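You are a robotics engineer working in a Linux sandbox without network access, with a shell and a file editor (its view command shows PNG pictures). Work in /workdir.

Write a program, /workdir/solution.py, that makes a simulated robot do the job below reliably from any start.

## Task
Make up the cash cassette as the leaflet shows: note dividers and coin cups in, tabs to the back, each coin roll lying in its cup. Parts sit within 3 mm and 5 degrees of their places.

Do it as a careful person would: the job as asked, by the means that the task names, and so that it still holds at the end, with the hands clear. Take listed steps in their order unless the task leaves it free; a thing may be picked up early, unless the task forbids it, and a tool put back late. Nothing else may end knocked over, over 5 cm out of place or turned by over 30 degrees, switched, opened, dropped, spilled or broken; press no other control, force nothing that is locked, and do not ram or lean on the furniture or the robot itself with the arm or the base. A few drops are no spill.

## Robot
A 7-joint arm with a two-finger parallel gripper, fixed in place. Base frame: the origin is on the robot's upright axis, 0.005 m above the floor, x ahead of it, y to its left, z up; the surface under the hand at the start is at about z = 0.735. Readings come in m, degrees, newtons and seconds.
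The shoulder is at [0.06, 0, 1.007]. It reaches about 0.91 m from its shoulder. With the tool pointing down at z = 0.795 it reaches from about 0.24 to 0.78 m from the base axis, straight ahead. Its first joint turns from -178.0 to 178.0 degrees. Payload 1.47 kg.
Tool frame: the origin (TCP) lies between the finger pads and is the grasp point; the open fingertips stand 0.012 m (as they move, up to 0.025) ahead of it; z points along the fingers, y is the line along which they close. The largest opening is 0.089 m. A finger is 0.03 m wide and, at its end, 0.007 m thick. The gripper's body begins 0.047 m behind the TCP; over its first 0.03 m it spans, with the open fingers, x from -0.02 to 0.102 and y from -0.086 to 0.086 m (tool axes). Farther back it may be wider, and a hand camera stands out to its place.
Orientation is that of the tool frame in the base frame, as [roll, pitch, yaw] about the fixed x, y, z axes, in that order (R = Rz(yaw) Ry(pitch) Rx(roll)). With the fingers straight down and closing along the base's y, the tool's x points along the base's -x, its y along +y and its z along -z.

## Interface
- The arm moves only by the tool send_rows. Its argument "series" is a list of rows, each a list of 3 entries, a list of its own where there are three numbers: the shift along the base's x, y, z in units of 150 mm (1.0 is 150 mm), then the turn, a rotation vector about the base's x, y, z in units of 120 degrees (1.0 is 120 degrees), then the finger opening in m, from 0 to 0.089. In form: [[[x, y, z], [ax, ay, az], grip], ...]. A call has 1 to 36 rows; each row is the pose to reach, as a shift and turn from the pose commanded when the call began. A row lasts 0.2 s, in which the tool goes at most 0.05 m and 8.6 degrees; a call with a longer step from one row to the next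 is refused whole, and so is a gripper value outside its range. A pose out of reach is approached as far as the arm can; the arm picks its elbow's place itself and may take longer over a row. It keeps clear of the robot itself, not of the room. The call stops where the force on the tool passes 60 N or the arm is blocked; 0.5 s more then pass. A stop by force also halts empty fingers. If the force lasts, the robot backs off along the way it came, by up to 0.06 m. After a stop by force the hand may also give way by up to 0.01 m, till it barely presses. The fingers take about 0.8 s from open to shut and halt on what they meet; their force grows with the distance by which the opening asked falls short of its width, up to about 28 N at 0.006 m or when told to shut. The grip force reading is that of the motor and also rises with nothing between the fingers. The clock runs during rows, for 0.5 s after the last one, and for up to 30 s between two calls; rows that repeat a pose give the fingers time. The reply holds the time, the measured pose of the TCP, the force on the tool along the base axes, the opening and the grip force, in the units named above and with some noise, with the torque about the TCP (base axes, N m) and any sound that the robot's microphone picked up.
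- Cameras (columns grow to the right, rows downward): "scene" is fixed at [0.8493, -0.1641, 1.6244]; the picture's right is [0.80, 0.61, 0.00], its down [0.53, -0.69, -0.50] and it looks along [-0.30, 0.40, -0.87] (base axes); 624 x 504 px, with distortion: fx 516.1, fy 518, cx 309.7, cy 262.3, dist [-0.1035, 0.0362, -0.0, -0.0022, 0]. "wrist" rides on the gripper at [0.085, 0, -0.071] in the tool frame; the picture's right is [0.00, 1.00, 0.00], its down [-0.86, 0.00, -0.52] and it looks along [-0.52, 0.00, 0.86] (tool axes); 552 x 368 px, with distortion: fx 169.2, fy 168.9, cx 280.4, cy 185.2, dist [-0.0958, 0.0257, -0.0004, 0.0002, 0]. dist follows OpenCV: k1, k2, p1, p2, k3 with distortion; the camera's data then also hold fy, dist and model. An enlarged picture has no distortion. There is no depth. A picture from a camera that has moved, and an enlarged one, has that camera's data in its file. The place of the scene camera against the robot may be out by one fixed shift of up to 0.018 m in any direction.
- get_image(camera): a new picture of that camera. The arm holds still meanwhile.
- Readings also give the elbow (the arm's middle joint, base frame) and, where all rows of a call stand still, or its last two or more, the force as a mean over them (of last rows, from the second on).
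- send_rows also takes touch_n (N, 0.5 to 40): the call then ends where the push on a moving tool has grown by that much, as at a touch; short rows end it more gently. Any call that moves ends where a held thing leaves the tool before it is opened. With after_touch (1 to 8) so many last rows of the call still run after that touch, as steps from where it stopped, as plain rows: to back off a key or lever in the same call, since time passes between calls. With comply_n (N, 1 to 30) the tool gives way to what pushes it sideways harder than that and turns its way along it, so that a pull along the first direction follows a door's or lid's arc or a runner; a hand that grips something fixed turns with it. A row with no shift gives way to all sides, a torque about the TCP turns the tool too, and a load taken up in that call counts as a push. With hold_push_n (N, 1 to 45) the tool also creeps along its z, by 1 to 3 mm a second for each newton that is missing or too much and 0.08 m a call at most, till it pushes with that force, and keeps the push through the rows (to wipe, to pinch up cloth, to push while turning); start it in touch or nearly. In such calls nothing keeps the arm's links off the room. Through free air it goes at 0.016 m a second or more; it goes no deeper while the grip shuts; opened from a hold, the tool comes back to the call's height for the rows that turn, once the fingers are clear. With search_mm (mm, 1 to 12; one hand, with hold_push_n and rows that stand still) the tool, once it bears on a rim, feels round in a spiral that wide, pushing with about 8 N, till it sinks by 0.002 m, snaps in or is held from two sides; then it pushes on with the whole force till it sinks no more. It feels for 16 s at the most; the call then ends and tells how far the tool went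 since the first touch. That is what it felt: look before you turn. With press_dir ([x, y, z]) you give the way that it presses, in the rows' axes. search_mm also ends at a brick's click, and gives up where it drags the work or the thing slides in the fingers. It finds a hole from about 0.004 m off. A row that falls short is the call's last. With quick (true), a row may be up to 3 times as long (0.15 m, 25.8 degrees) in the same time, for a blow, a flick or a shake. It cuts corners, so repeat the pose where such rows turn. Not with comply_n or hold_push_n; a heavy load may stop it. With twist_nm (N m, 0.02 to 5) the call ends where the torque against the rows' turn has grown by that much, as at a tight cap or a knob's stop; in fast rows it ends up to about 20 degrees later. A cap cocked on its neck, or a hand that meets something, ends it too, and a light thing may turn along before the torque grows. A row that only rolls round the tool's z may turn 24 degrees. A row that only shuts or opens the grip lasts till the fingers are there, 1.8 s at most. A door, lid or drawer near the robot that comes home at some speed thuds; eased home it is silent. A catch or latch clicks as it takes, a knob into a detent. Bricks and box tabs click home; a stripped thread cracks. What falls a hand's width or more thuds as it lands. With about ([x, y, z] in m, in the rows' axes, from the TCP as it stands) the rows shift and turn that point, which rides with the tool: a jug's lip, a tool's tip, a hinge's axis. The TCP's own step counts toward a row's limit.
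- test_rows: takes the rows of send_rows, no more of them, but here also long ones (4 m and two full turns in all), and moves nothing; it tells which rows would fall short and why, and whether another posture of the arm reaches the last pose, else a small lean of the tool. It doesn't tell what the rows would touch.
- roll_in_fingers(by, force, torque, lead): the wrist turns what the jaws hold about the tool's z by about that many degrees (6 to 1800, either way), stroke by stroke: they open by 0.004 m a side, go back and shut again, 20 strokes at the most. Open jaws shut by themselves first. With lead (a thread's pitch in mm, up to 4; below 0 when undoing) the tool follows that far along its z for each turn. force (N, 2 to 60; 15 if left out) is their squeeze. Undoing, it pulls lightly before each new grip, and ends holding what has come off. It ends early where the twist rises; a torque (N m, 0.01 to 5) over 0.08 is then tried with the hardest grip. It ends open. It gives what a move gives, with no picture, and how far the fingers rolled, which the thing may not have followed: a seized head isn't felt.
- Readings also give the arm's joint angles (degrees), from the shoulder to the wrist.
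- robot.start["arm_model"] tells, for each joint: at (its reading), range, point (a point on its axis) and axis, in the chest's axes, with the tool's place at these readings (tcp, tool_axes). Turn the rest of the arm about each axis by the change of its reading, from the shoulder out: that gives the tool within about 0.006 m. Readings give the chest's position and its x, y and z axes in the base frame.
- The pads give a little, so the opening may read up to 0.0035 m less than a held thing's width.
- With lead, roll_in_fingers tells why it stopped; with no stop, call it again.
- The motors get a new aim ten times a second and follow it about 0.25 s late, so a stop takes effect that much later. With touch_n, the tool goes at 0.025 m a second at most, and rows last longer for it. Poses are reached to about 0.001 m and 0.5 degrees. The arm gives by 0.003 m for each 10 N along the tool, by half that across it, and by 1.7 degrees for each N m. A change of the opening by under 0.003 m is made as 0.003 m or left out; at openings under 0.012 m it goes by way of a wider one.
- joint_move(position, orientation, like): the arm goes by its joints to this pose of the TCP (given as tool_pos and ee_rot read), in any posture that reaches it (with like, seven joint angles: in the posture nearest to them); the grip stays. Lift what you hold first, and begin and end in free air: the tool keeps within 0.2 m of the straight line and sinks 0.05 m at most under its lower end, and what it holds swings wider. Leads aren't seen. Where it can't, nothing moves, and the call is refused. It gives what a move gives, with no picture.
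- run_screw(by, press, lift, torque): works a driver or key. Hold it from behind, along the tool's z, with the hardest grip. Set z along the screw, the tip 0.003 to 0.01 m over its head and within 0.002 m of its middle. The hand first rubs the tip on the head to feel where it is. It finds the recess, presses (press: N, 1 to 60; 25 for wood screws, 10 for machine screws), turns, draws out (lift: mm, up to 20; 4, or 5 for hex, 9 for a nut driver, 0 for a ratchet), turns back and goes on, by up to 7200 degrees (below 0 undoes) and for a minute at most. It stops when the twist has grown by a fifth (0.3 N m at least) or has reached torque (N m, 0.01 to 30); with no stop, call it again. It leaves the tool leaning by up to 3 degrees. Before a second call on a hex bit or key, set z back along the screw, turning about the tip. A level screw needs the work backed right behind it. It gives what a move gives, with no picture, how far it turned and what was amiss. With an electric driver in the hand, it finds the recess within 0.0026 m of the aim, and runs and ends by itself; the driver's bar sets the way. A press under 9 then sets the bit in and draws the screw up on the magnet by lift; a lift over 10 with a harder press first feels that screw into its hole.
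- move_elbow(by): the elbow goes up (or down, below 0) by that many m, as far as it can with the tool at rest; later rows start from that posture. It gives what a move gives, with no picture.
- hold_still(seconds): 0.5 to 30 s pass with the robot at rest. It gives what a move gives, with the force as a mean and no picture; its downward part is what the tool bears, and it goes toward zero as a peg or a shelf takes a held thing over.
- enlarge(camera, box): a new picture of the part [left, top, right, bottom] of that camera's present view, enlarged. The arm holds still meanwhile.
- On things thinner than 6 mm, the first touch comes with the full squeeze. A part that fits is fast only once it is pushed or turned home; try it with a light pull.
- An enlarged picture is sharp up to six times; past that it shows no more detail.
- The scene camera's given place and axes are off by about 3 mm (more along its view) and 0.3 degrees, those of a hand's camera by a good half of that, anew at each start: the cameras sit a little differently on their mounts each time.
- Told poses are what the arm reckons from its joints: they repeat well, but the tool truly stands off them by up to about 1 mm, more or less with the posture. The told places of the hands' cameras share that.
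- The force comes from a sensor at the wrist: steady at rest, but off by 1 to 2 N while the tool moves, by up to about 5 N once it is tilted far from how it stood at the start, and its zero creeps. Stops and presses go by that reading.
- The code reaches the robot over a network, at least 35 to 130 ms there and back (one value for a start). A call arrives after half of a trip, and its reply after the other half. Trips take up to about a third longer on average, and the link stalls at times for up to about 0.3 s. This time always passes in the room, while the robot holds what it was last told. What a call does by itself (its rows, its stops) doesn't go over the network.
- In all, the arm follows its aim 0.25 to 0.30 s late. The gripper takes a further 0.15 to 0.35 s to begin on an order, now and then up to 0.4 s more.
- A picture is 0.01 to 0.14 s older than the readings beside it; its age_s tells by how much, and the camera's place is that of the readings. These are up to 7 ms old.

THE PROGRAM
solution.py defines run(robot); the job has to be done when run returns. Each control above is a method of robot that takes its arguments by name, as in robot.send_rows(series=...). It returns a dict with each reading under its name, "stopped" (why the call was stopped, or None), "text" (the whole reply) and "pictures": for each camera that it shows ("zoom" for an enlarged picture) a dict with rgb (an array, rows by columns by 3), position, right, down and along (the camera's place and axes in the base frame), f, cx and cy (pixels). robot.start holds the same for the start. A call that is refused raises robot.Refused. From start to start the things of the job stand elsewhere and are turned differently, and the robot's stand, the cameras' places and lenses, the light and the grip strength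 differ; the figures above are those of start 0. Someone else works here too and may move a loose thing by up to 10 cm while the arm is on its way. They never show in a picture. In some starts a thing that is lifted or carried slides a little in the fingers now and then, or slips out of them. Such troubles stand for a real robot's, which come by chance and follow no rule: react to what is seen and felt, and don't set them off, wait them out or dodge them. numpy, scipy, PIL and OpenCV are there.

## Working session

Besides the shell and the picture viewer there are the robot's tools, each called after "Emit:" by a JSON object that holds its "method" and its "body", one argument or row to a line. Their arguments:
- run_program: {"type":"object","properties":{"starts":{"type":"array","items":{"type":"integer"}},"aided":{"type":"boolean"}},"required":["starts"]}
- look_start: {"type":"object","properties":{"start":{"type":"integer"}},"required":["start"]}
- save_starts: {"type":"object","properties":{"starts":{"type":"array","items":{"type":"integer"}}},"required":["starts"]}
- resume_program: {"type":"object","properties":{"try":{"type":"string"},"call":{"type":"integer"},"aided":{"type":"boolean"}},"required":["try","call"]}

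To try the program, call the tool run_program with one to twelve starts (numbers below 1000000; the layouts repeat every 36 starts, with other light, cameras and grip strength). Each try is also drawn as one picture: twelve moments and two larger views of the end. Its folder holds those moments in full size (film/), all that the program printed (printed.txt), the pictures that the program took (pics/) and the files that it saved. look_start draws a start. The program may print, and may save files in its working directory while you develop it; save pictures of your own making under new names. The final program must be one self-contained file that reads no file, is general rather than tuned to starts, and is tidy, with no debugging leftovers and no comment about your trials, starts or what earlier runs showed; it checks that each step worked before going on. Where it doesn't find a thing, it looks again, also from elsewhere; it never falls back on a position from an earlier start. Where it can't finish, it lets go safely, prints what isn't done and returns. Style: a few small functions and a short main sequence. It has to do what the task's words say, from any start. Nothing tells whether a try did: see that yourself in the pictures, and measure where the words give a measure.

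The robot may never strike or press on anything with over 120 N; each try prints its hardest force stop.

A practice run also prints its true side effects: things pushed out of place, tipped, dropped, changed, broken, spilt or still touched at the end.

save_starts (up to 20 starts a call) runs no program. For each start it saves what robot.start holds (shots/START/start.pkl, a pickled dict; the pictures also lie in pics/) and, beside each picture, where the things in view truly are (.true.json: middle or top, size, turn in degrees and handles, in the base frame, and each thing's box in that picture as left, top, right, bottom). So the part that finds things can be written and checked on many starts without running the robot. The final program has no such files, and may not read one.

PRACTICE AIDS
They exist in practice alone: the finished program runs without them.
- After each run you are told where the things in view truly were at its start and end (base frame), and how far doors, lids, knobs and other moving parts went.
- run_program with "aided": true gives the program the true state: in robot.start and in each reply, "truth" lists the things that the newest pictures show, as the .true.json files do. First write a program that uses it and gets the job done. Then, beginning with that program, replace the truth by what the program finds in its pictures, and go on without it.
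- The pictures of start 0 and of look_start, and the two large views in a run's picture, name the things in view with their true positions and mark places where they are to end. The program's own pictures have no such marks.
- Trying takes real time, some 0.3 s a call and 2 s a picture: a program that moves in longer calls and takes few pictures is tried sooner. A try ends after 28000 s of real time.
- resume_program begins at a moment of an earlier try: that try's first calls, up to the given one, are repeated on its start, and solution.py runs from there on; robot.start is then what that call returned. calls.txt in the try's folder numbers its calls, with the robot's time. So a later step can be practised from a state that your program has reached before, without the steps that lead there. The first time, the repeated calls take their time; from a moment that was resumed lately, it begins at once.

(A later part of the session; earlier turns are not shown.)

```bash
cd /workdir && ls && cat build.sh && wc -l main.py
```

```text
build.sh
col.py
dev.py
ed.py
explib.py
fit2.py
fit3.py
fit4.py
fit5.py
fitcas.py
harness.py
kin.py
lg.py
main.py
main_v0.py
main_v1.py
main_v2.py
mkstate.py
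mont.py
pics
pl.py
runs
shapefit.py
shots
slide.py
sm.py
solution.py
start0
state.py
t1.py
t10.py
t11.py
t12.py
t13.py
t14.py
t2.py
t3.py
t4.py
t5.py
t6.py
t7.py
t8.py
t9.py
touch.py
tum.py
v
x1.py
x2.py
x3.py
cat main.py harness.py $1 > solution.py && python3 -c "import solution"
1233 main.py
```

```bash
cd /workdir && sed -n 1,420p main.py
```

```text
"""Make up the cash cassette: note dividers, then coin cups, then coin rolls.

Things are found by colour and measured by fitting their edges in the hand camera's pictures.
Lengths are in mm, angles in degrees, poses are 4x4 matrices in the robot's base frame.
A thing's own axes are x to the right, y to the back and z up.
"""
import copy
import functools
import itertools
from dataclasses import dataclass

import cv2
import numpy as np
from numpy.linalg import inv, norm
from scipy.spatial.transform import Rotation

# Left to right as in the leaflet: name, colour, rank by shade within that colour, roll diameter, roll length.
# The warm shades run red, orange, yellow; the plain ones grey, white.
COINS = [("2 euro", "purple", 0, 26.2, 56.0), ("1 euro", "warm", 2, 23.7, 59.3),
         ("50 cent", "green", 0, 24.7, 96.2), ("20 cent", "warm", 1, 22.7, 86.6),
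         ("10 cent", "blue", 0, 20.2, 78.2), ("5 cent", "warm", 0, 21.7, 84.5),
         ("2 cent", "plain", 0, 19.2, 84.5), ("1 cent", "plain", 1, 16.7, 84.5)]
# Hue, its spread and the least saturation.
HUES = {"purple": (266, 26, 0.22), "warm": (21, 44, 0.47), "green": (126, 27, 0.25),
        "blue": (217, 22, 0.28), "teal": (176, 23, 0.25)}
SHOULDER = np.array([60.0, 0.0, 1007.0])
CAMERA_TILT = 31
WIDE, NEAR = [80, 0, 480, 266], [115, 90, 445, 310]
TABLE_GUESS = 740
CASSETTE_MIDDLE = 30
CLEAR_HEIGHT = 130
# How freely a fit may shift (mm), turn (degrees) and resize (fraction) a thing.
RESTING = (20, 20, 0.1, 0.02, 0.02, 20, 0)
LOOSE = (20, 20, 5, 4, 4, 20, 0)
HELD = (5, 0.15, 5, 0.2, 5, 0.2, 0)
ACROSS = (0, 0.15, 0, 0.2, 0, 0.2, 0)
UNSIZED = (30, 30, 15, 0, 0, 20, 0.05)
# A turn and the two shifts across its axis: a fit may jump in these before it settles.
ABOUT_X, ABOUT_Y, ABOUT_Z = [1, 2, 3], [0, 2, 4], [0, 1, 5]


class Trouble(Exception):
    """A step did not go as planned."""


class Hopeless(Trouble):
    """Trying again at once would not help."""


# ---------------------------------------------------------------- geometry

def shift(x=0.0, y=0.0, z=0.0):
    pose = np.eye(4)
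    pose[:3, 3] = x, y, z
    return pose


def turn(x=0.0, y=0.0, z=0.0):
    pose = np.eye(4)
    pose[:3, :3] = Rotation.from_rotvec([x, y, z], degrees=True).as_matrix()
    return pose


def at_height(pose, z):
    return shift(z=z - pose[2, 3]) @ pose


def apply(pose, points):
    return np.asarray(points) @ pose[:3, :3].T + pose[:3, 3]


def unit(vectors):
    return vectors / (norm(vectors, axis=-1, keepdims=True) + 1e-12)


def turn_between(a, b):
    return Rotation.from_matrix(b[:3, :3] @ a[:3, :3].T).as_rotvec(degrees=True)


def close_to(a, b, mm, degrees):
    return norm(a[:3, 3] - b[:3, 3]) < mm and norm(turn_between(a, b)) < degrees


def bearing(vector):
    return np.degrees(np.arctan2(vector[1], vector[0]))


def wrap(angle):
    return (angle + 180) % 360 - 180


def grid(*axes):
    return np.array(list(itertools.product(*axes)), float)


class Solid:
    """A set of oriented boxes."""

    def __init__(self, centres, axes, halves):
        self.centres, self.axes, self.halves = centres, axes, halves

    @staticmethod
    def of(spans, scale=1.0):
        spans = np.array(spans, float).reshape(-1, 3, 2) * scale
        return Solid(spans.mean(2), np.tile(np.eye(3), (len(spans), 1, 1)), np.ptp(spans, axis=2) / 2)

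    @staticmethod
    def join(solids):
        return Solid(*map(np.concatenate, zip(*[(s.centres, s.axes, s.halves) for s in solids])))

    def at(self, pose, grow=0.0):
        size = norm(pose[:3, 0])
        return Solid(apply(pose, self.centres), self.axes @ pose[:3, :3].T / size, self.halves * size + grow)

    def corners(self):
        return (self.centres[:, None] + grid(*[(-1, 1)] * 3) * self.halves[:, None] @ self.axes).reshape(-1, 3)

    def depth(self, points, eye):
        """Where the sight line to each point first meets a box: 0 is at the eye, 1 at the point."""
        away = self.centres - eye
        p, k = np.nonzero((away ** 2).sum(1) - (unit(points - eye) @ away.T) ** 2 < (self.halves ** 2).sum(1))
        middles = np.einsum("kij,kj->ki", self.axes, away)[k]
        rays = np.einsum("kij,kj->ki", self.axes[k], points[p] - eye) + 1e-9
        a, b = (middles - self.halves[k]) / rays, (middles + self.halves[k]) / rays
        enter, leave = np.minimum(a, b).max(1), np.maximum(a, b).min(1)
        met, first = (enter < leave) & (enter > 0), np.full(len(points), np.inf)
        np.minimum.at(first, p[met], enter[met])
        return first

    def gap(self, other, most=30.0):
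        """Clearance to another solid along separating axes; negative where they overlap."""
        apart = other.centres - self.centres[:, None]
        spans = [np.einsum("bi,bij->bj", s.halves, abs(s.axes)) for s in (self, other)]
        i, j = np.nonzero((abs(apart) - spans[0][:, None] - spans[1]).max(2) < most)
        a, b = self.axes[i], other.axes[j]
        axes = unit(np.concatenate([a, b, np.cross(a[:, :, None], b[:, None]).reshape(-1, 9, 3) + 1e-6], 1))
        gaps = (abs(axes @ apart[i, j, :, None]) - abs(axes @ a.transpose(0, 2, 1)) @ self.halves[i, :, None]
                - abs(axes @ b.transpose(0, 2, 1)) @ other.halves[j, :, None])
        return gaps.max(1).min(initial=most)


# ---------------------------------------------------------------- shapes

def chain(*points):
    return list(zip(points, points[1:]))


def outline(x0, x1, y0, y1, z):
    return chain((x0, y0, z), (x1, y0, z), (x1, y1, z), (x0, y1, z), (x0, y0, z))


def uprights(xs, ys, z0, z1):
    return [((x, y, z0), (x, y, z1)) for x in xs for y in ys]


class Shape:
    """Boxes for contact and hiding, points on edges for measuring, the body's half size for finding,
    and the changes of pose after which it looks much the same."""

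    def __init__(self, boxes, edges, half, scale, spacing=2.5, middle=0, lookalikes=()):
        self.solid, self.half = Solid.of(boxes, scale).at(shift(z=-middle * scale)), np.array(half) * scale
        self.lookalikes, samples = [np.eye(4), *lookalikes], []
        for a, b in (np.reshape(edges, (-1, 2, 3)) - [0, 0, middle]) * scale:
            count = max(1, int(norm(b - a) / spacing))
            samples += [(a + (b - a) * (k + 0.5) / count, unit(b - a)) for k in range(count)]
        self.points, self.directions = np.reshape(samples, (-1, 2, 3)).transpose(1, 0, 2)

    def edges(self, eye):
        """Edge points in sight of the eye and the edges' directions there, in the shape's own axes."""
        shown = self.solid.at(np.eye(4), -0.3).depth(self.points, eye) > 1
        return self.points[shown], self.directions[shown]

    def plus(self, other, pose):
        """This shape with another one fixed to it."""
        both = copy.copy(self)
        both.solid = Solid.join([self.solid, other.solid.at(pose)])
        both.points = np.vstack([self.points, apply(pose, other.points[::2])])
        both.directions = np.vstack([self.directions, other.directions[::2] @ pose[:3, :3].T])
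        return both

    def tidy(self, pose):
        return pose


class Roll(Shape):
    """A cylinder along y, whose outline depends on the viewpoint."""

    def __init__(self, diameter, length, scale):
        r, end = diameter / 2, length / 2
        boxes = [(-r, r, -end, end, -0.6 * r, 0.6 * r), (-0.6 * r, 0.6 * r, -end, end, -r, r)]
        super().__init__(boxes, [], (r, end, r), scale, lookalikes=[shift(y=-14), shift(y=14)])

    def edges(self, eye):
        r, end = self.half[:2]
        facing = np.arctan2(eye[2], eye[0])
        side = np.arccos(min(1.0, r / np.hypot(eye[0], eye[2])))
        sides = grid((facing - side, facing + side), np.linspace(2 - end, end - 2, 30))
        ends = grid(facing + side * np.linspace(-0.7, 0.7, 14), (0.4 - end, end - 0.4))
        ends[:, 0] += np.pi * (eye[1] * np.sign(ends[:, 1]) > end)
        angle, y = np.vstack([sides, ends]).T
        around = np.c_[-np.sin(angle), 0 * y, np.cos(angle)]
        around[:len(sides)] = 0, 1, 0
        return np.c_[r * np.cos(angle), y, r * np.sin(angle)], around

    def tidy(self, pose):
        """The same pose, spun about the roll's axis so that z points up."""
        return pose @ turn(y=np.degrees(np.arctan2(pose[2, 0], pose[2, 2])))


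def cassette_shape(scale):
    boxes = [(-210, 210, -97, 97, 0, 6), (-210, 210, 91, 97, 0, 55), (-210, 210, -97, -89, 0, 24.5),
             (-210, 210, 19, 25, 0, 24.5)]
    edges = outline(-210, 210, -97, 97, 1) + outline(-202, 202, 25, 91, 6)
    edges += outline(-202, 202, -89.7, 19, 24.7) + chain((-202, 25, 24.5), (202, 25, 24.5))
    edges += chain((-210, 25, 24.5), (-210, -97, 24.5), (210, -97, 24.5), (210, 25, 24.5))
    for x, y in ((210, 97), (202, 91)):
        edges += chain((-x, 25, 26), (-x, 25, 55), (-x, y, 55), (x, y, 55), (x, 25, 55), (x, 25, 26))
    for x in (-206, 206):
        boxes += [(x - 4, x + 4, -97, 25, 0, 24.5), (x - 4, x + 4, 25, 97, 0, 55)]
    for x in range(-153, 154, 51):
        boxes.append((x - 2, x + 2, -89, 19, 0, 18.5))
        edges += outline(x - 2, x + 2, -88, 18, 18.5)
    for x, y in grid((-106.9, -97.1, -4.9, 4.9, 97.1, 106.9), (30, 86)):
        boxes.append((x - 2.5, x + 2.5, y - 5, y + 5, 0, 24))
        edges += outline(x - 2.5, x + 2.5, y - 5, y + 5, 24)
    lookalikes = [shift(x * scale) @ turn(z=side) for x, side in grid((0, -51, 51), (0, 180))[1:]]
    return Shape(boxes, edges, (210, 97, 0), scale, spacing=4.5, middle=CASSETTE_MIDDLE, lookalikes=lookalikes)


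def cup_shape(scale):
    boxes = [(-23, 23, -53.5, 53.5, -15, -11), (-23, -20, -53.5, 53.5, -15, 15), (20, 23, -53.5, 53.5, -15, 15),
             (-23, 23, -53.5, -50.5, -15, 15), (-23, 23, 50.5, 53.5, -15, 15), (-18, 18, 50.5, 53.5, 14, 33)]
    edges = outline(-22.9, 22.9, -53.4, 53.4, 15) + outline(-20.1, 20.1, -50.6, 50.6, 15)
    edges += outline(-23, 23, -53.5, 53.5, -14) + outline(-17.8, 17.8, 50.6, 53.4, 32.8)
    edges += uprights((-23, 23), (-53.5, 53.5), -14, 15) + uprights((-18, 18), (50.6, 53.4), 15, 32)
    return Shape(boxes, edges, (23, 53.5, 15), scale, lookalikes=[turn(z=180)])


def divider_shape(scale):
    profile = [(-32, -33), (-32, 26), (-23, 35), (23, 35), (32, 26), (32, -33)]
    boxes = [(-2, 2, -32, 32, -35, 26), (-2, 2, -27.5, 27.5, 0, 30.5), (-2, 2, -23, 23, 0, 35)]
    edges = [((-2, y, z), (2, y, z)) for y, z in profile[1:-1]] * 3 + [((0, -31, -35), (0, 31, -35))]
    for x in (-2, 2):
        edges += chain(*[(x, y, z) for y, z in profile])
    return Shape(boxes, edges, (2, 32, 35), scale, spacing=1.7)


def fingertip(opening):
    """How far the fingertips stand ahead of the TCP; they swing on 55 mm links."""
    return np.sqrt(55 ** 2 - (opening / 2 - 9) ** 2) - 30


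def finger_shape(opening):
    """The fingers' outline as the hand camera sees it, in the tool's axes."""
    tip, edges = fingertip(opening), []
    for side in (-1, 1):
        pad, back, plate = side * (opening / 2 + np.array([0.3, 7, 13.4]))
        edges += [((15.8, back, tip - 4), (15.8, back, tip - 16)), ((15.2, pad, tip - 1.5), (15.2, back, tip - 1.5)),
                  ((12, pad, tip), (-12, pad, tip)), ((-15.8, pad, tip - 4), (-15.8, pad, tip - 30)),
                  ((9, plate, tip - 15), (9, plate, tip - 37))]
    return Shape([], edges, (0, 0, 0), 1.0, spacing=0.8)


@functools.cache
def hand_solid(opening):
    """Fingers, links, body, camera and wrist, in the tool's axes."""
    boxes = [(-22, 22, -53, 53, -80, -47), (-38, 38, -53, 53, -200, -80),
             (66, 104, -15, 15, -95, -47), (-100, 100, -100, 100, -290, -200)]
    tip = fingertip(opening)
    finger = [(13, 0, 7, 4, 0), (16, 0, 7, 44, 3), (9.5, 7, 13.5, 44, 7), (15, 2, 22, 62, 42), (8, 2, 42, 100, 56)]
    for side, (x, y0, y1, z0, z1) in itertools.product((-1, 1), finger):
        boxes.append((-x, x, side * (opening / 2 + y0), side * (opening / 2 + y1), tip - z0, tip - z1))
    return Solid.of(boxes)


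# ---------------------------------------------------------------- parts and their grasps

def pointing_down(tilt):
    """Tool axes with the fingers closing along x and leaning by tilt towards y, the camera on the y side."""
    return turn(x=tilt) @ turn(z=90) @ turn(x=180)


@dataclass(eq=False)
class Grasp:
    tool: np.ndarray
    width: float
    depth: float
    cost: float
    edge_on: bool = False


def pinches(edge, width, depth, offsets, best_tilt, cost, offset_cost=0.05, edge_on=False):
    """Grasps reaching depth below the y axis of the frame edge, at many tilts and from both sides."""
    grasps = []
    for side, tilt, offset in itertools.product((0, 180), (-45, -30, -15, 0, 15, 30, 38, 45, 52, 58, 66), offsets):
        lean = np.radians(tilt)
        corner = 12 * abs(np.sin(lean)) + 4 - 4 * np.cos(lean)
        tip = shift(0, offset + np.clip(tilt / 4, -8, 8), corner - depth)
        tool = edge @ turn(z=side) @ tip @ pointing_down(tilt) @ shift(z=-fingertip(width))
        awkward = abs(tilt - best_tilt) / 15 + abs(offset) * offset_cost
        grasps.append(Grasp(tool, width, depth, cost + awkward, edge_on))
    return grasps


def cup_grasps(s):
    """Round the body, or by a side wall, the front wall or the tab."""
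    along = np.array([0, -12, 12, -24, 24]) * s
    grasps = pinches(shift(z=15 * s), 46 * s, 10, along, 15, 2)
    for x in (-21.5 * s, 21.5 * s):
        grasps += pinches(shift(x, 0, 15 * s), 3 * s, 14 * s, along, 30, 0)
    grasps += pinches(shift(0, -52 * s, 15 * s) @ turn(z=90), 3 * s, 12, (0,), 0, 4)
    return grasps + pinches(shift(0, 52 * s, 33 * s) @ turn(z=90), 3 * s, 15 * s, (0, -8, 8), 0, 5)


def divider_grasps(s):
    """By the faces, best from the top; or by the side edges, for one that lies flat."""
    grasps = pinches(shift(z=35 * s), 4 * s, 28, (0, -8, -16), 30, 0, edge_on=True)
    for angle in (90, 180, 270):
        grasps += pinches(turn(x=angle) @ shift(z=33 * s), 4 * s, 26, (0, -14, 14), 30, 5, edge_on=True)
    for face in (-90, 90):
        grasps += pinches(turn(y=face) @ turn(z=90), 64 * s, 1.5, (0, -12, 12), 45, 8)
    return grasps


def roll_grasps(roll):
    """By the sides, or by the ends if it is short enough."""
    r, end = roll.half[:2]
    grasps = pinches(shift(z=r), 2 * r, r + 5.5, (0, -6, 6, -12, 12), 0, 0, offset_cost=0.3)
    return grasps + (pinches(shift(z=r) @ turn(z=90), 2 * end, r + 4, (0,), 0, 8) if end < 41 else [])


@dataclass(eq=False)
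class Thing:
    """rest is its middle's height over the table, seats are its right poses in the cassette's axes,
    stands are poses where it can be put down. Unless it is found, pose is only where it was last."""
    name: str
    colour: str
    shape: Shape
    rest: float
    seats: list = ()
    grasps: list = ()
    shade: int = 0
    stands: list = ()
    pose: np.ndarray = None
    found: bool = False

    def solid(self, grow=0.0):
        return self.shape.solid.at(self.pose, grow)

    def resembles(self, other):
        return HUES.get(self.colour) == HUES.get(other.colour)


def make_parts(s):
    """The dividers, cups and rolls at scale s, each in the leaflet's order."""
    def seats(x, y, z, sides=(0, 180)):
        return [shift(x * s, y * s, (z - CASSETTE_MIDDLE) * s) @ turn(z=side) for side in sides]

    plate, cup = (divider_shape(s), 39 * s), (cup_shape(s), 15 * s)
    on_plate, on_cup, cups, rolls = divider_grasps(s), cup_grasps(s), [], []
    dividers = [Thing(f"note divider {k + 1}", "teal", *plate, seats(102 * (k - 1), 58, 41), on_plate) for k in range(3)]
    for k, (name, colour, shade, diameter, length) in enumerate(COINS):
        x, roll = 51 * (k - 3.5), Roll(diameter, length, s)
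        cups.append(Thing(f"{name} cup", colour, *cup, seats(x, -35, 21, sides=(0,)), on_cup, shade))
        rolls.append(Thing(f"{name} roll", colour, roll, roll.half[0], seats(x, -35, 10 + diameter / 2),
                           roll_grasps(roll), shade))
    return dividers, cups, rolls


# ---------------------------------------------------------------- vision

def sample(image, pixels):
    """The image's values at these pixels, interpolated."""
    flat = pixels.reshape(-1, pixels.shape[-2], 2).astype(np.float32)
    parts = [cv2.remap(image, flat[k:k + 30000], None, cv2.INTER_LINEAR, borderMode=cv2.BORDER_REPLICATE)
             for k in range(0, len(flat), 30000)]
    return np.concatenate(parts).reshape(pixels.shape[:-1] + image.shape[2:])


def ramp(values, low, high):
    return np.clip((values - low) / (high - low), 0, 1)


def camera_pose(picture):
    pose = shift(*np.array(picture["position"]) * 1000)
    pose[:3, :3] = Rotation.from_matrix(np.c_[picture["right"], picture["down"], picture["along"]]).as_matrix()
    return pose


class Light:
    """What grey looks like in the hand camera, and how saturated the table top is beside it."""

    def __init__(self):
        self.grey, self.table = np.ones(3, np.float32), 0.2

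    def balance(self, view):
        brightness = view.rgb.max(2)
        self.grey = np.median(view.rgb[brightness <= np.percentile(brightness, 25)], axis=0) + 0.1

    def measure(self, view, cassette):
        inside = view.silhouette(cassette.solid())
        self.grey = np.median(view.rgb[inside], axis=0)
        table = np.median(view.rgb[view.silhouette(cassette.solid(120)) & ~inside], axis=0) / self.grey
        self.table = np.ptp(table) / table.max()


class View:
    """An undistorted picture, its camera, and the hand as it stood."""

    def __init__(self, picture, camera, hand, light):
        self.rgb = cv2.GaussianBlur(picture["rgb"].astype(np.float32), (0, 0), 0.7)
        self.tone = np.log(self.rgb + 30)
        self.tone += 0.8 * (self.tone - self.tone.mean(2, keepdims=True))
        self.eye, self.axes = camera[:3, 3], camera[:3, :3].T
        self.f, self.centre = picture["f"], np.array([picture["cx"], picture["cy"]])
        self.size, self.hand, self.light = np.array(self.rgb.shape[1::-1]), hand, light

    def project(self, points):
        local = (points - self.eye) @ self.axes.T
        return local[..., :2] / np.maximum(local[..., 2:], 1) * self.f + self.centre
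```

```bash
cd /workdir && sed -n 420,840p main.py
```

```text
        return local[..., :2] / np.maximum(local[..., 2:], 1) * self.f + self.centre

    def at_height(self, pixels, z):
        rays = np.c_[(pixels - self.centre) / self.f, np.ones(len(pixels))] @ self.axes
        return self.eye + rays * (z - self.eye[2]) / np.minimum(rays[:, 2:], -1e-3)

    def shows(self, points, blockers):
        pixels = self.project(points)
        shown = ((pixels > 4) & (pixels < self.size - 5)).all(1)
        shown[shown] = Solid.join([self.hand, *blockers]).depth(points[shown], self.eye) > 1
        return shown

    def hsv(self):
        hue, saturation, value = cv2.split(cv2.cvtColor(self.rgb / self.light.grey, cv2.COLOR_RGB2HSV))
        return np.array([wrap(hue), saturation, value / np.percentile(value[::4, ::4], 70)])

    def likeness(self, colour, pixels=None):
        """For these pixels or for all, from 0 to 1, how much each has this colour."""
        hue, saturation, value = self.hsv if pixels is None else self.hsv[:, pixels[:, 1], pixels[:, 0]]
        if colour in HUES:
            middle, spread, least = HUES[colour]
            return (ramp(abs(wrap(hue - middle)), spread, 0.7 * spread) * ramp(saturation, 0.8 * least, 1.1 * least)
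                    * ramp(value, 0.06, 0.12))
        if colour == "black":
            return ramp(value, 0.68, 0.52) * ramp(saturation, 0.35, 0.25)
        return ramp(saturation / self.light.table, 0.8, 0.6) * ramp(value, 0.12, 0.22)

    def silhouette(self, solid):
        mask = np.zeros(self.rgb.shape[:2], np.uint8)
        for corners in solid.corners().reshape(-1, 8, 3):
            if ((corners - self.eye) @ self.axes[2]).min() > 5:
                cv2.fillConvexPoly(mask, cv2.convexHull(self.project(corners).round().astype(np.int32)), 1)
        return mask > 0

    def pixels_on(self, solid):
        """At most about a thousand pixels, spread evenly over the solid."""
        mask = self.silhouette(solid)
        stride = 1 + int(np.sqrt(mask.sum() / 1200))
        return np.argwhere(mask[::stride, ::stride])[:, ::-1] * stride

    def across_edges(self, points, directions, reach):
        """Contrast at whole pixels across each edge, and the pixels it crosses per mm that its point moves."""
        pixels = self.project(points)
        along = unit(self.project(points + 0.1 * directions) - pixels)
        across = along[:, ::-1] * [-1, 1]
        line = pixels[:, None] + across[:, None] * np.arange(-reach - 0.5, reach + 1)[:, None]
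        line = np.clip([line + k * along[:, None] for k in (-1.5, 0, 1.5)], 0, self.size - 1)
        contrast = norm(np.diff(sample(self.tone, line).mean(0), axis=1), axis=2)
        inward = -((pixels - self.centre) * across).sum(1) / self.f
        depth = (points - self.eye) @ self.axes[2]
        return contrast, np.c_[across, inward] @ self.axes * (self.f / depth)[:, None]


def edge_evidence(shape, pose, views, blockers, axes, reach):
    """Contrast across the visible edges, and how they move with a shift, turn and resizing in these axes."""
    contrasts, slopes = [np.zeros((0, 2 * reach + 1))], [np.zeros((0, 7))]
    for view in views:
        points, directions = shape.edges(apply(inv(pose), view.eye))
        points, directions = apply(pose, points), directions @ pose[:3, :3].T
        shown = view.shows(points, blockers)
        if shown.any():
            contrast, lever = view.across_edges(points[shown], directions[shown], reach)
            arm = points[shown] - pose[:3, 3]
            contrasts.append(contrast)
            slopes.append(np.c_[lever @ axes, np.radians(np.cross(arm, lever) @ axes), (lever * arm).sum(1)])
    return np.vstack(contrasts), np.vstack(slopes)


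def best_jump(contrast, slopes, free):
    """The change of three pose values that lays the most edges on contrast."""
    reach = contrast.shape[1] // 2
    every = slice(None, None, 1 + len(slopes) // 300)
    steps = np.mgrid[(slice(-reach + 2, reach - 1),) * 3].reshape(3, -1).T
    jumps = steps / (abs(slopes[:, free]).max(0) + 1e-6)
    columns = np.clip(np.rint(slopes[every, free] @ jumps.T).astype(int) + reach, 0, 2 * reach)
    merit = np.take_along_axis((contrast / (contrast + 0.12))[every], columns, 1).mean(0)
    change = np.zeros(7)
    change[free] = jumps[np.argmax(merit - 0.0005 * norm(steps, axis=1))]
    return change


def nearest_edges(contrast):
    """For each profile, the offset in pixels of the contrast peak near its middle, and its clearness."""
    offsets = np.arange(1, contrast.shape[1] - 1) - contrast.shape[1] // 2
    left, middle, right = contrast[:, :-2], contrast[:, 1:-1], contrast[:, 2:]
    peaks = middle * ((middle >= left) & (middle > right))
    pick = np.arange(len(peaks)), (np.sqrt(peaks) * np.exp(-offsets ** 2 / 6)).argmax(1)
    fine = 0.5 * (left - right)[pick] / np.minimum((left + right - 2 * middle)[pick], -1e-6)
    return offsets[pick[1]] + np.clip(fine, -1, 1), ramp(peaks[pick], 0.012, 0.05)


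def fit(shape, pose, views, freedom, blockers=(), axes=np.eye(3), searches=()):
    """Lay the shape's edges on the pictures'. Returns the pose and the share of its edges that match."""
    freedom, total, support = np.array(freedom, float), np.zeros(7), 0.0
    for free in list(searches) + [None] * 6:
        contrast, slopes = edge_evidence(shape, pose, views, blockers, axes, 11 if free else 4)
        if len(contrast) < 25:
            return pose, 0.0
        if free:
            change = best_jump(contrast, slopes, free)
        else:
            offsets, clear = nearest_edges(contrast)
            support = np.mean(clear * ramp(abs(offsets), 1.5, 0.7))
            weights = clear / (1 + offsets ** 2) ** 2 * min(1.0, 150 / len(clear))
            scaled = slopes * freedom
            step = np.linalg.solve(scaled.T * weights @ scaled + np.eye(7), scaled.T @ (weights * offsets) - total)
            total, change = total + step, step * freedom
        moved = turn(*axes @ change[3:6]) @ pose @ np.diag([1 + change[6]] * 3 + [1])
        moved[:3, 3] = pose[:3, 3] + axes @ change[:3]
        pose = moved
    return pose, support


def prominence(thing, pose, views, others):
    """How much more of the thing's colour there is within its outline than just around it."""
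    inside, around = [[0]], [[0] * 30]
    for view in views:
        pixels = view.pixels_on(thing.shape.solid.at(pose, 10))
        lines, colour = view.at_height(pixels, 0), view.likeness(thing.colour, pixels)
        own = thing.shape.solid.at(pose).depth(lines, view.eye)
        front = Solid.join([view.hand] + [other.solid() for other in others]).depth(lines, view.eye)
        alike = Solid.join([view.hand] + [other.solid(1) for other in others if other.resembles(thing)])
        inside.append(colour[own < front])
        around.append(colour[np.isinf(own) & np.isinf(alike.depth(lines, view.eye))])
    return np.concatenate(inside).mean() - np.concatenate(around).mean()


def shade_of(thing, views):
    """The hue of a warm thing, or the brightness of a plain one."""
    values = []
    for view in views:
        pixels = view.pixels_on(thing.solid())
        pixels = pixels[(view.likeness(thing.colour, pixels) > 0.5) & view.shows(view.at_height(pixels, 0), [])]
        values.append(view.hsv[0 if thing.colour in HUES else 2, pixels[:, 1], pixels[:, 0]])
    return np.median(np.concatenate(values))


def roll_in_cup(shape, seat, view, room):
    """The pose of a roll in its cup, where it shows as a brighter, lettered patch; None if the cup is empty."""
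    def tones(points):
        return sample(view.tone, view.project(apply(seat, points)))

    r, end = shape.half[:2]
    rim = np.vstack([grid((-r, r), np.linspace(2 - end, end - 2, 30), (0,)),
                     grid(np.linspace(-0.5, 0.5, 12) * r, (-end, end), (0.9 * r,))])
    offsets = grid(np.arange(-8, 8, 0.25), np.arange(end - room, room - end, 0.25), (0,))
    inner, outer = (tones(offsets[:, None] + rim * [1 + k / r, 1 + k / end, 1]).max(2) for k in (-1.5, 1.5))
    best = offsets[np.tanh(2 * (inner - outer)).mean(1).argmax()]
    top = best + grid(np.linspace(-0.7, 0.7, 12) * r, np.linspace(-0.6, 0.6, 50) * end, (0.7 * r,))
    lettering = np.percentile(norm(tones(top + [0, 1, 0]) - tones(top - [0, 1, 0]), axis=1), 90)
    return seat @ shift(*best) if lettering > 0.16 else None


def cover(shape, places, turns, view, likeness):
    """How well the shape fills a patch of its colour, for every place and turn."""
    inside = grid(*[np.linspace(-1, 1, 5)] * 2, (-0.5, 1)) * (0.95 * shape.half - 2)
    ring = grid(*[np.linspace(-1, 1, 7)] * 2, (0,))
    ring = ring[abs(ring).max(1) == 1] * (shape.half + 0.1 * shape.half.max() + 5)
    points = places[:, None, None] + np.vstack([inside, ring]) @ turns[:, :3, :3].transpose(0, 2, 1)
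    values = sample(likeness, view.project(points))
    return values[..., :len(inside)].mean(2) - 0.8 * values[..., len(inside):].mean(2)


def upright_guesses(shape, view, likeness, z, count=3):
    """The likeliest upright poses at height z and their merits, each a good way from the others."""
    stride = max(1, round(0.08 * shape.half.max() * view.f / (view.eye[2] - z)))
    places = view.at_height(np.argwhere(cv2.blur(likeness, (5, 5))[::stride, ::stride] > 0.3)[:, ::-1] * stride, z)
    places = places[(norm(places[:, :2], axis=1) > 300) & (norm(places[:, :2], axis=1) < 1100)]
    if not len(places):
        return []
    turns, found = np.array([turn(z=angle) for angle in range(0, 180, 10)]), []
    merit = np.vstack([cover(shape, places[k:k + 500], turns, view, likeness) for k in range(0, len(places), 500)])
    while len(found) < count and merit.max() > 0.15:
        i, j = np.unravel_index(merit.argmax(), merit.shape)
        found.append((shift(*places[i]) @ turns[j], merit[i, j]))
        merit[norm(places - places[i], axis=1) < 0.6 * shape.half.max()] = 0
    return found


def area_covered(half, places, turns, view, patch):
    """The patch summed over a box's outline, for each pair of place and turn."""
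    face = grid(*[(-0.75, -0.25, 0.25, 0.75)] * 2, (-1, 1))
    points = np.vstack([np.roll(face, axis + 1, 1) for axis in range(3)]) * half
    values = sample(patch, view.project(places[:, None] + points @ turns.transpose(0, 2, 1)))
    areas = abs(np.einsum("nij,ni->nj", turns, unit(view.eye - places))) / half
    return (values.reshape(len(places), 3, -1).mean(2) * areas).sum(1)


def tumbled_guesses(shape, views, patches, near, table):
    """Poses near a place, any way up, in which the body covers the most of the patches."""
    random, count = np.random.default_rng(0), 3000
    places, turns = np.tile(near, (count, 1)), Rotation.random(count, 0).as_matrix()
    for spread in np.geomspace(1, 0.05, 12):
        turns = Rotation.from_rotvec(random.normal(0, 0.35 * spread, (count, 3))).as_matrix() @ turns
        places = places + random.normal(0, 15 * spread, (count, 3))
        places[:, 2] = np.maximum(places[:, 2], table - 3 + abs(turns[:, 2]) @ shape.half)
        merit = sum(area_covered(shape.half, places, turns, *pair) for pair in zip(views, patches))
        best = np.argsort(-merit)[:count // 15].repeat(15)
        places, turns = places[best], turns[best]
    flips = [flip for flip in Rotation.create_group("O") if abs(abs(flip.apply(shape.half)) - shape.half).max() < 10]
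    return [shift(*places[0]) @ turn(*(Rotation.from_matrix(turns[0]) * flip).as_rotvec(degrees=True)) for flip in flips]


# ---------------------------------------------------------------- the arm

def heading(tool):
    """The tool's turn about the vertical, from the one that has the camera on the far side."""
    return wrap(bearing(tool[:3, 1]) - bearing(tool[:3, 3] - SHOULDER) + 90)


def in_reach(tool, margin=0):
    along = tool[:3, 2]
    flange = tool[:3, 3] - 247 * along - SHOULDER
    wrist = norm(flange - 76 * unit(flange - (flange @ along) * along))
    return 230 + margin < wrist < 638 - margin and abs(heading(tool)) < 135 and along[2] < -0.35


def between(a, b, step):
    """Poses on the straight way from a to b, turning the way round that keeps the wrist in its range."""
    places = [pose[:3, 3] for pose in (a, b)]
    spin = heading(b) - heading(a) + wrap(bearing(places[1] - SHOULDER) - bearing(places[0] - SHOULDER))
    lean = turn_between(a, turn(z=-spin) @ b)
    count = int(max(norm(places[1] - places[0]) / step, (abs(spin) + norm(lean)) / 7.5)) + 1
    return [shift(*places[0] + t * (places[1] - places[0])) @ turn(z=t * spin) @ turn(*t * lean) @ shift(*-places[0]) @ a
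            for t in np.arange(1, count + 1) / count]


class Arm:
    """Moves the hand and takes pictures with its camera."""

    def __init__(self, robot):
        self.robot, self.correction, self.light = robot, np.eye(4), Light()
        self.read(robot.start)
        self.aim, self.opening = self.pose, min(self.width, 89)
        self.mount = inv(self.pose) @ camera_pose(robot.start["pictures"]["wrist"])

    def read(self, reply):
        self.pose = shift(*np.array(reply["tool_pos"]) * 1000)
        self.pose[:3, :3] = Rotation.from_euler("xyz", reply["ee_rot"], degrees=True).as_matrix()
        self.width, self.joints = reply["gripper_width"] * 1000, reply["joint angles"]

    def follow(self, poses, **options):
        """Go through the poses; False if the arm was stopped on the way."""
        for first in range(0, len(poses), 20):
            rows = [[((pose[:3, 3] - self.aim[:3, 3]) / 150).tolist(), (turn_between(self.aim, pose) / 120).tolist(),
                     self.opening / 1000] for pose in poses[first:first + 20]]
            reply = self.robot.send_rows(series=rows, **options)
            self.read(reply)
            if reply["stopped"] or "out of reach" in reply["text"]:
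                self.aim = self.pose
                return False
            self.aim = poses[first + len(rows) - 1]
        return True

    def move(self, *goals, step=40):
        way = [pose for a, b in chain(self.aim, *goals) for pose in between(a, b, step) + [b]]
        if not self.follow(way) or not close_to(self.pose, goals[-1], 5, 3):
            raise Trouble("the arm was stopped on its way")

    def rise_to(self, z):
        if self.aim[2, 3] < z - 1:
            self.follow(between(self.aim, at_height(self.aim, z), 25))

    def creep(self, goal, step=5, touch=6):
        """Go slowly and stop at a touch; returns how far from the goal it ended."""
        self.follow(between(self.aim, goal, step), touch_n=touch)
        return norm(self.aim[:3, 3] - goal[:3, 3])

    def feel_for_slot(self):
        """Press lightly and feel round in a small spiral till what is held sinks in."""
        self.follow([self.aim] * 5, hold_push_n=5, search_mm=3, press_dir=[0, 0, -1])
        self.aim = self.pose

    def twisted(self):
        return self.joints[5] < 0 or abs(self.joints[2]) > 35 or abs(self.joints[4]) > 90

    def grip(self, opening):
        self.opening = min(opening, 89)
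        self.follow([self.aim])

    def swing_to(self, tool):
        """Go by the joints, to the posture with the elbow up and the wrist in the middle of its range."""
        angles = Rotation.from_matrix(tool[:3, :3]).as_euler("xyz", degrees=True)
        self.read(self.robot.joint_move(position=(tool[:3, 3] / 1000).tolist(), orientation=angles.tolist(),
                                        like=[bearing(tool[:3, 3] - SHOULDER), -20, 0, 130, 0, 40, 0]))
        self.aim = tool if close_to(self.pose, tool, 2, 1) else self.pose

    def looking_down(self, eye):
        """The tool's pose that has the camera at this pose's origin, with its y axis up in the picture."""
        return eye @ pointing_down(CAMERA_TILT) @ shift(*-self.mount[:3, 3])

    def picture(self, box):
        picture = self.robot.enlarge(camera="wrist", box=box)["pictures"]["zoom"]
        self.pose = camera_pose(picture) @ inv(self.mount)
        hand = hand_solid(round(self.width)).at(self.pose, 0.5)
        return View(picture, camera_pose(picture) @ self.correction, hand, self.light)

    def look_from(self, eye, box=WIDE):
        self.move(self.looking_down(eye))
        return self.picture(box)

    def calibrate(self, eyes):
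        """Correct the camera's place on the hand by where it sees the fingers."""
        self.opening = 40
        for eye in eyes:
            view = self.look_from(eye, NEAR)
            view.hand = Solid.of([])
            seen, support = fit(finger_shape(self.width), self.pose, [view], (5, 5, 5, 0, 0, 0, 0),
                                axes=view.axes.T, searches=([0, 1, 2],) * 3)
            if support > 0.8:
                self.correction = self.correction @ shift(*view.axes @ (self.pose - seen)[:3, 3])
                return
        raise Trouble("the hand camera does not show the fingers clearly")


# ---------------------------------------------------------------- the desk

def spot_cassette(view):
    """The cassette's rough pose, with its scale in it, or None."""
    view.light.balance(view)
    tries = [(None, 0.85)]
    for scale in (0.93, 1.0, 1.07):
        shape = cassette_shape(scale)
        found = upright_guesses(shape, view, view.likeness("black"), TABLE_GUESS + CASSETTE_MIDDLE, 1)
        for (guess, _), change in itertools.product(found, shape.lookalikes):
            pose, support = fit(shape, guess @ change, [view], (30, 30, 0, 0, 0, 20, 0.05),
                                searches=(ABOUT_Z, [0, 1, 6], ABOUT_Z))
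            tries.append((pose @ np.diag([scale] * 3 + [1]), support))
    return max(tries, key=lambda pair: pair[1])[0]


def seek_cassette(arm):
    """Look down where the scene camera is aimed, then to either side of that."""
    scene = camera_pose(arm.robot.start["pictures"]["scene"])
    middle = bearing(scene[:3, 3] + scene[:3, 2] * (TABLE_GUESS - scene[2, 3]) / scene[2, 2])
    for aside in (0, 25, -25, 55, -55):
        arm.swing_to(arm.looking_down(turn(z=middle + aside - 90) @ shift(0, 480, TABLE_GUESS + 420)))
        pose = spot_cassette(arm.picture(WIDE))
        if pose is not None:
            return pose
    raise Trouble("the cassette is not in sight")


def unscaled(pose):
    return pose @ np.diag([1 / norm(pose[:3, 0])] * 3 + [1])


def facing_out(place):
    """A level frame at this place whose y points away from the shoulder."""
    return shift(*place) @ turn(z=bearing(place - SHOULDER) - 90)


@dataclass
class Match:
    """A pose, the share of the thing's edges that are seen there, and how its colour stands out there."""
    pose: np.ndarray
    support: float = 0.0
    prominence: float = 0.0

    def merit(self):
        return self.support * self.prominence

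    def __gt__(self, other):
        return self.merit() > other.merit()

    def fair(self):
        return self.support > 0.55 and self.prominence > 0.3

    def sure(self):
        return self.support > 0.75 and self.prominence > 0.4


class Desk:
    """Finds the things and keeps track of them."""

    def __init__(self, arm):
        self.arm = arm
        views = self.measure_cassette()
        self.dividers, self.cups, self.rolls = make_parts(self.scale)
        self.parts = self.dividers + self.cups + self.rolls
        self.leaflet = self.middle @ shift(y=100 * self.scale) @ turn(x=-18)
        self.fixed = [Solid.of([(-260, 260, 0, 30, 0, 350)]).at(self.leaflet),
                      Solid.of([(-900, 900, -400, 600, -50, -3)]).at(self.middle)]
        for part in self.parts:
            part.pose = self.middle
            self.note(part, self.best_match(part, self.guesses(part, views), views, RESTING))
        self.sort_parts(views)
        self.map_surroundings()

    def measure_cassette(self):
        """Find the cassette, and by it the table's height, the things' scale and the light's colour."""
        rough = seek_cassette(self.arm)
        self.middle = unscaled(rough) @ shift(z=-CASSETTE_MIDDLE)
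        self.arm.calibrate([self.middle @ shift(x, -90, 240) for x in (0, -150, 150)])
        views = self.overview()
        pose, _ = fit(cassette_shape(1.0), rough, views, UNSIZED, axes=self.middle[:3, :3],
                      searches=([1, 2, 6], ABOUT_Z))
        self.scale, self.middle = norm(pose[:3, 0]), unscaled(pose @ shift(z=-CASSETTE_MIDDLE))
        self.table = self.middle[2, 3]
        self.cassette = Thing("cassette", "black", cassette_shape(self.scale), CASSETTE_MIDDLE * self.scale,
                              pose=unscaled(pose), found=True)
        self.arm.light.measure(views[1], self.cassette)
        return views

    def sort_parts(self, views):
        """Tell like parts apart by their shades, and number the dividers from the nearest one."""
        for kind, colour in itertools.product((self.dividers, self.cups, self.rolls), ("teal", "warm", "plain")):
            group = [part for part in kind if part.colour == colour and part.found]
            ranks = [norm(part.pose[:2, 3]) if colour == "teal" else shade_of(part, views) for part in group]
            poses = [group[k].pose for k in np.argsort(ranks)]
            for part, pose in zip(sorted(group, key=lambda part: part.shade), poses):
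                part.pose = at_height(pose, self.table + part.rest)

    def map_surroundings(self):
        """The rack is under the dividers; where parts stand now, parts can be put down."""
        slots = [part.pose for part in self.dividers if part.found]
        self.fixed += [Solid.of([(-15, 15, -50, 50, -39, -23)], self.scale).at(slot) for slot in slots]
        for part in self.dividers:
            part.stands = [slot @ turn(z=side) @ shift(z=-abs(tip) / 30) @ turn(x=tip)
                           for tip in (0, 90, -90) for slot in slots for side in (0, 180)]
```

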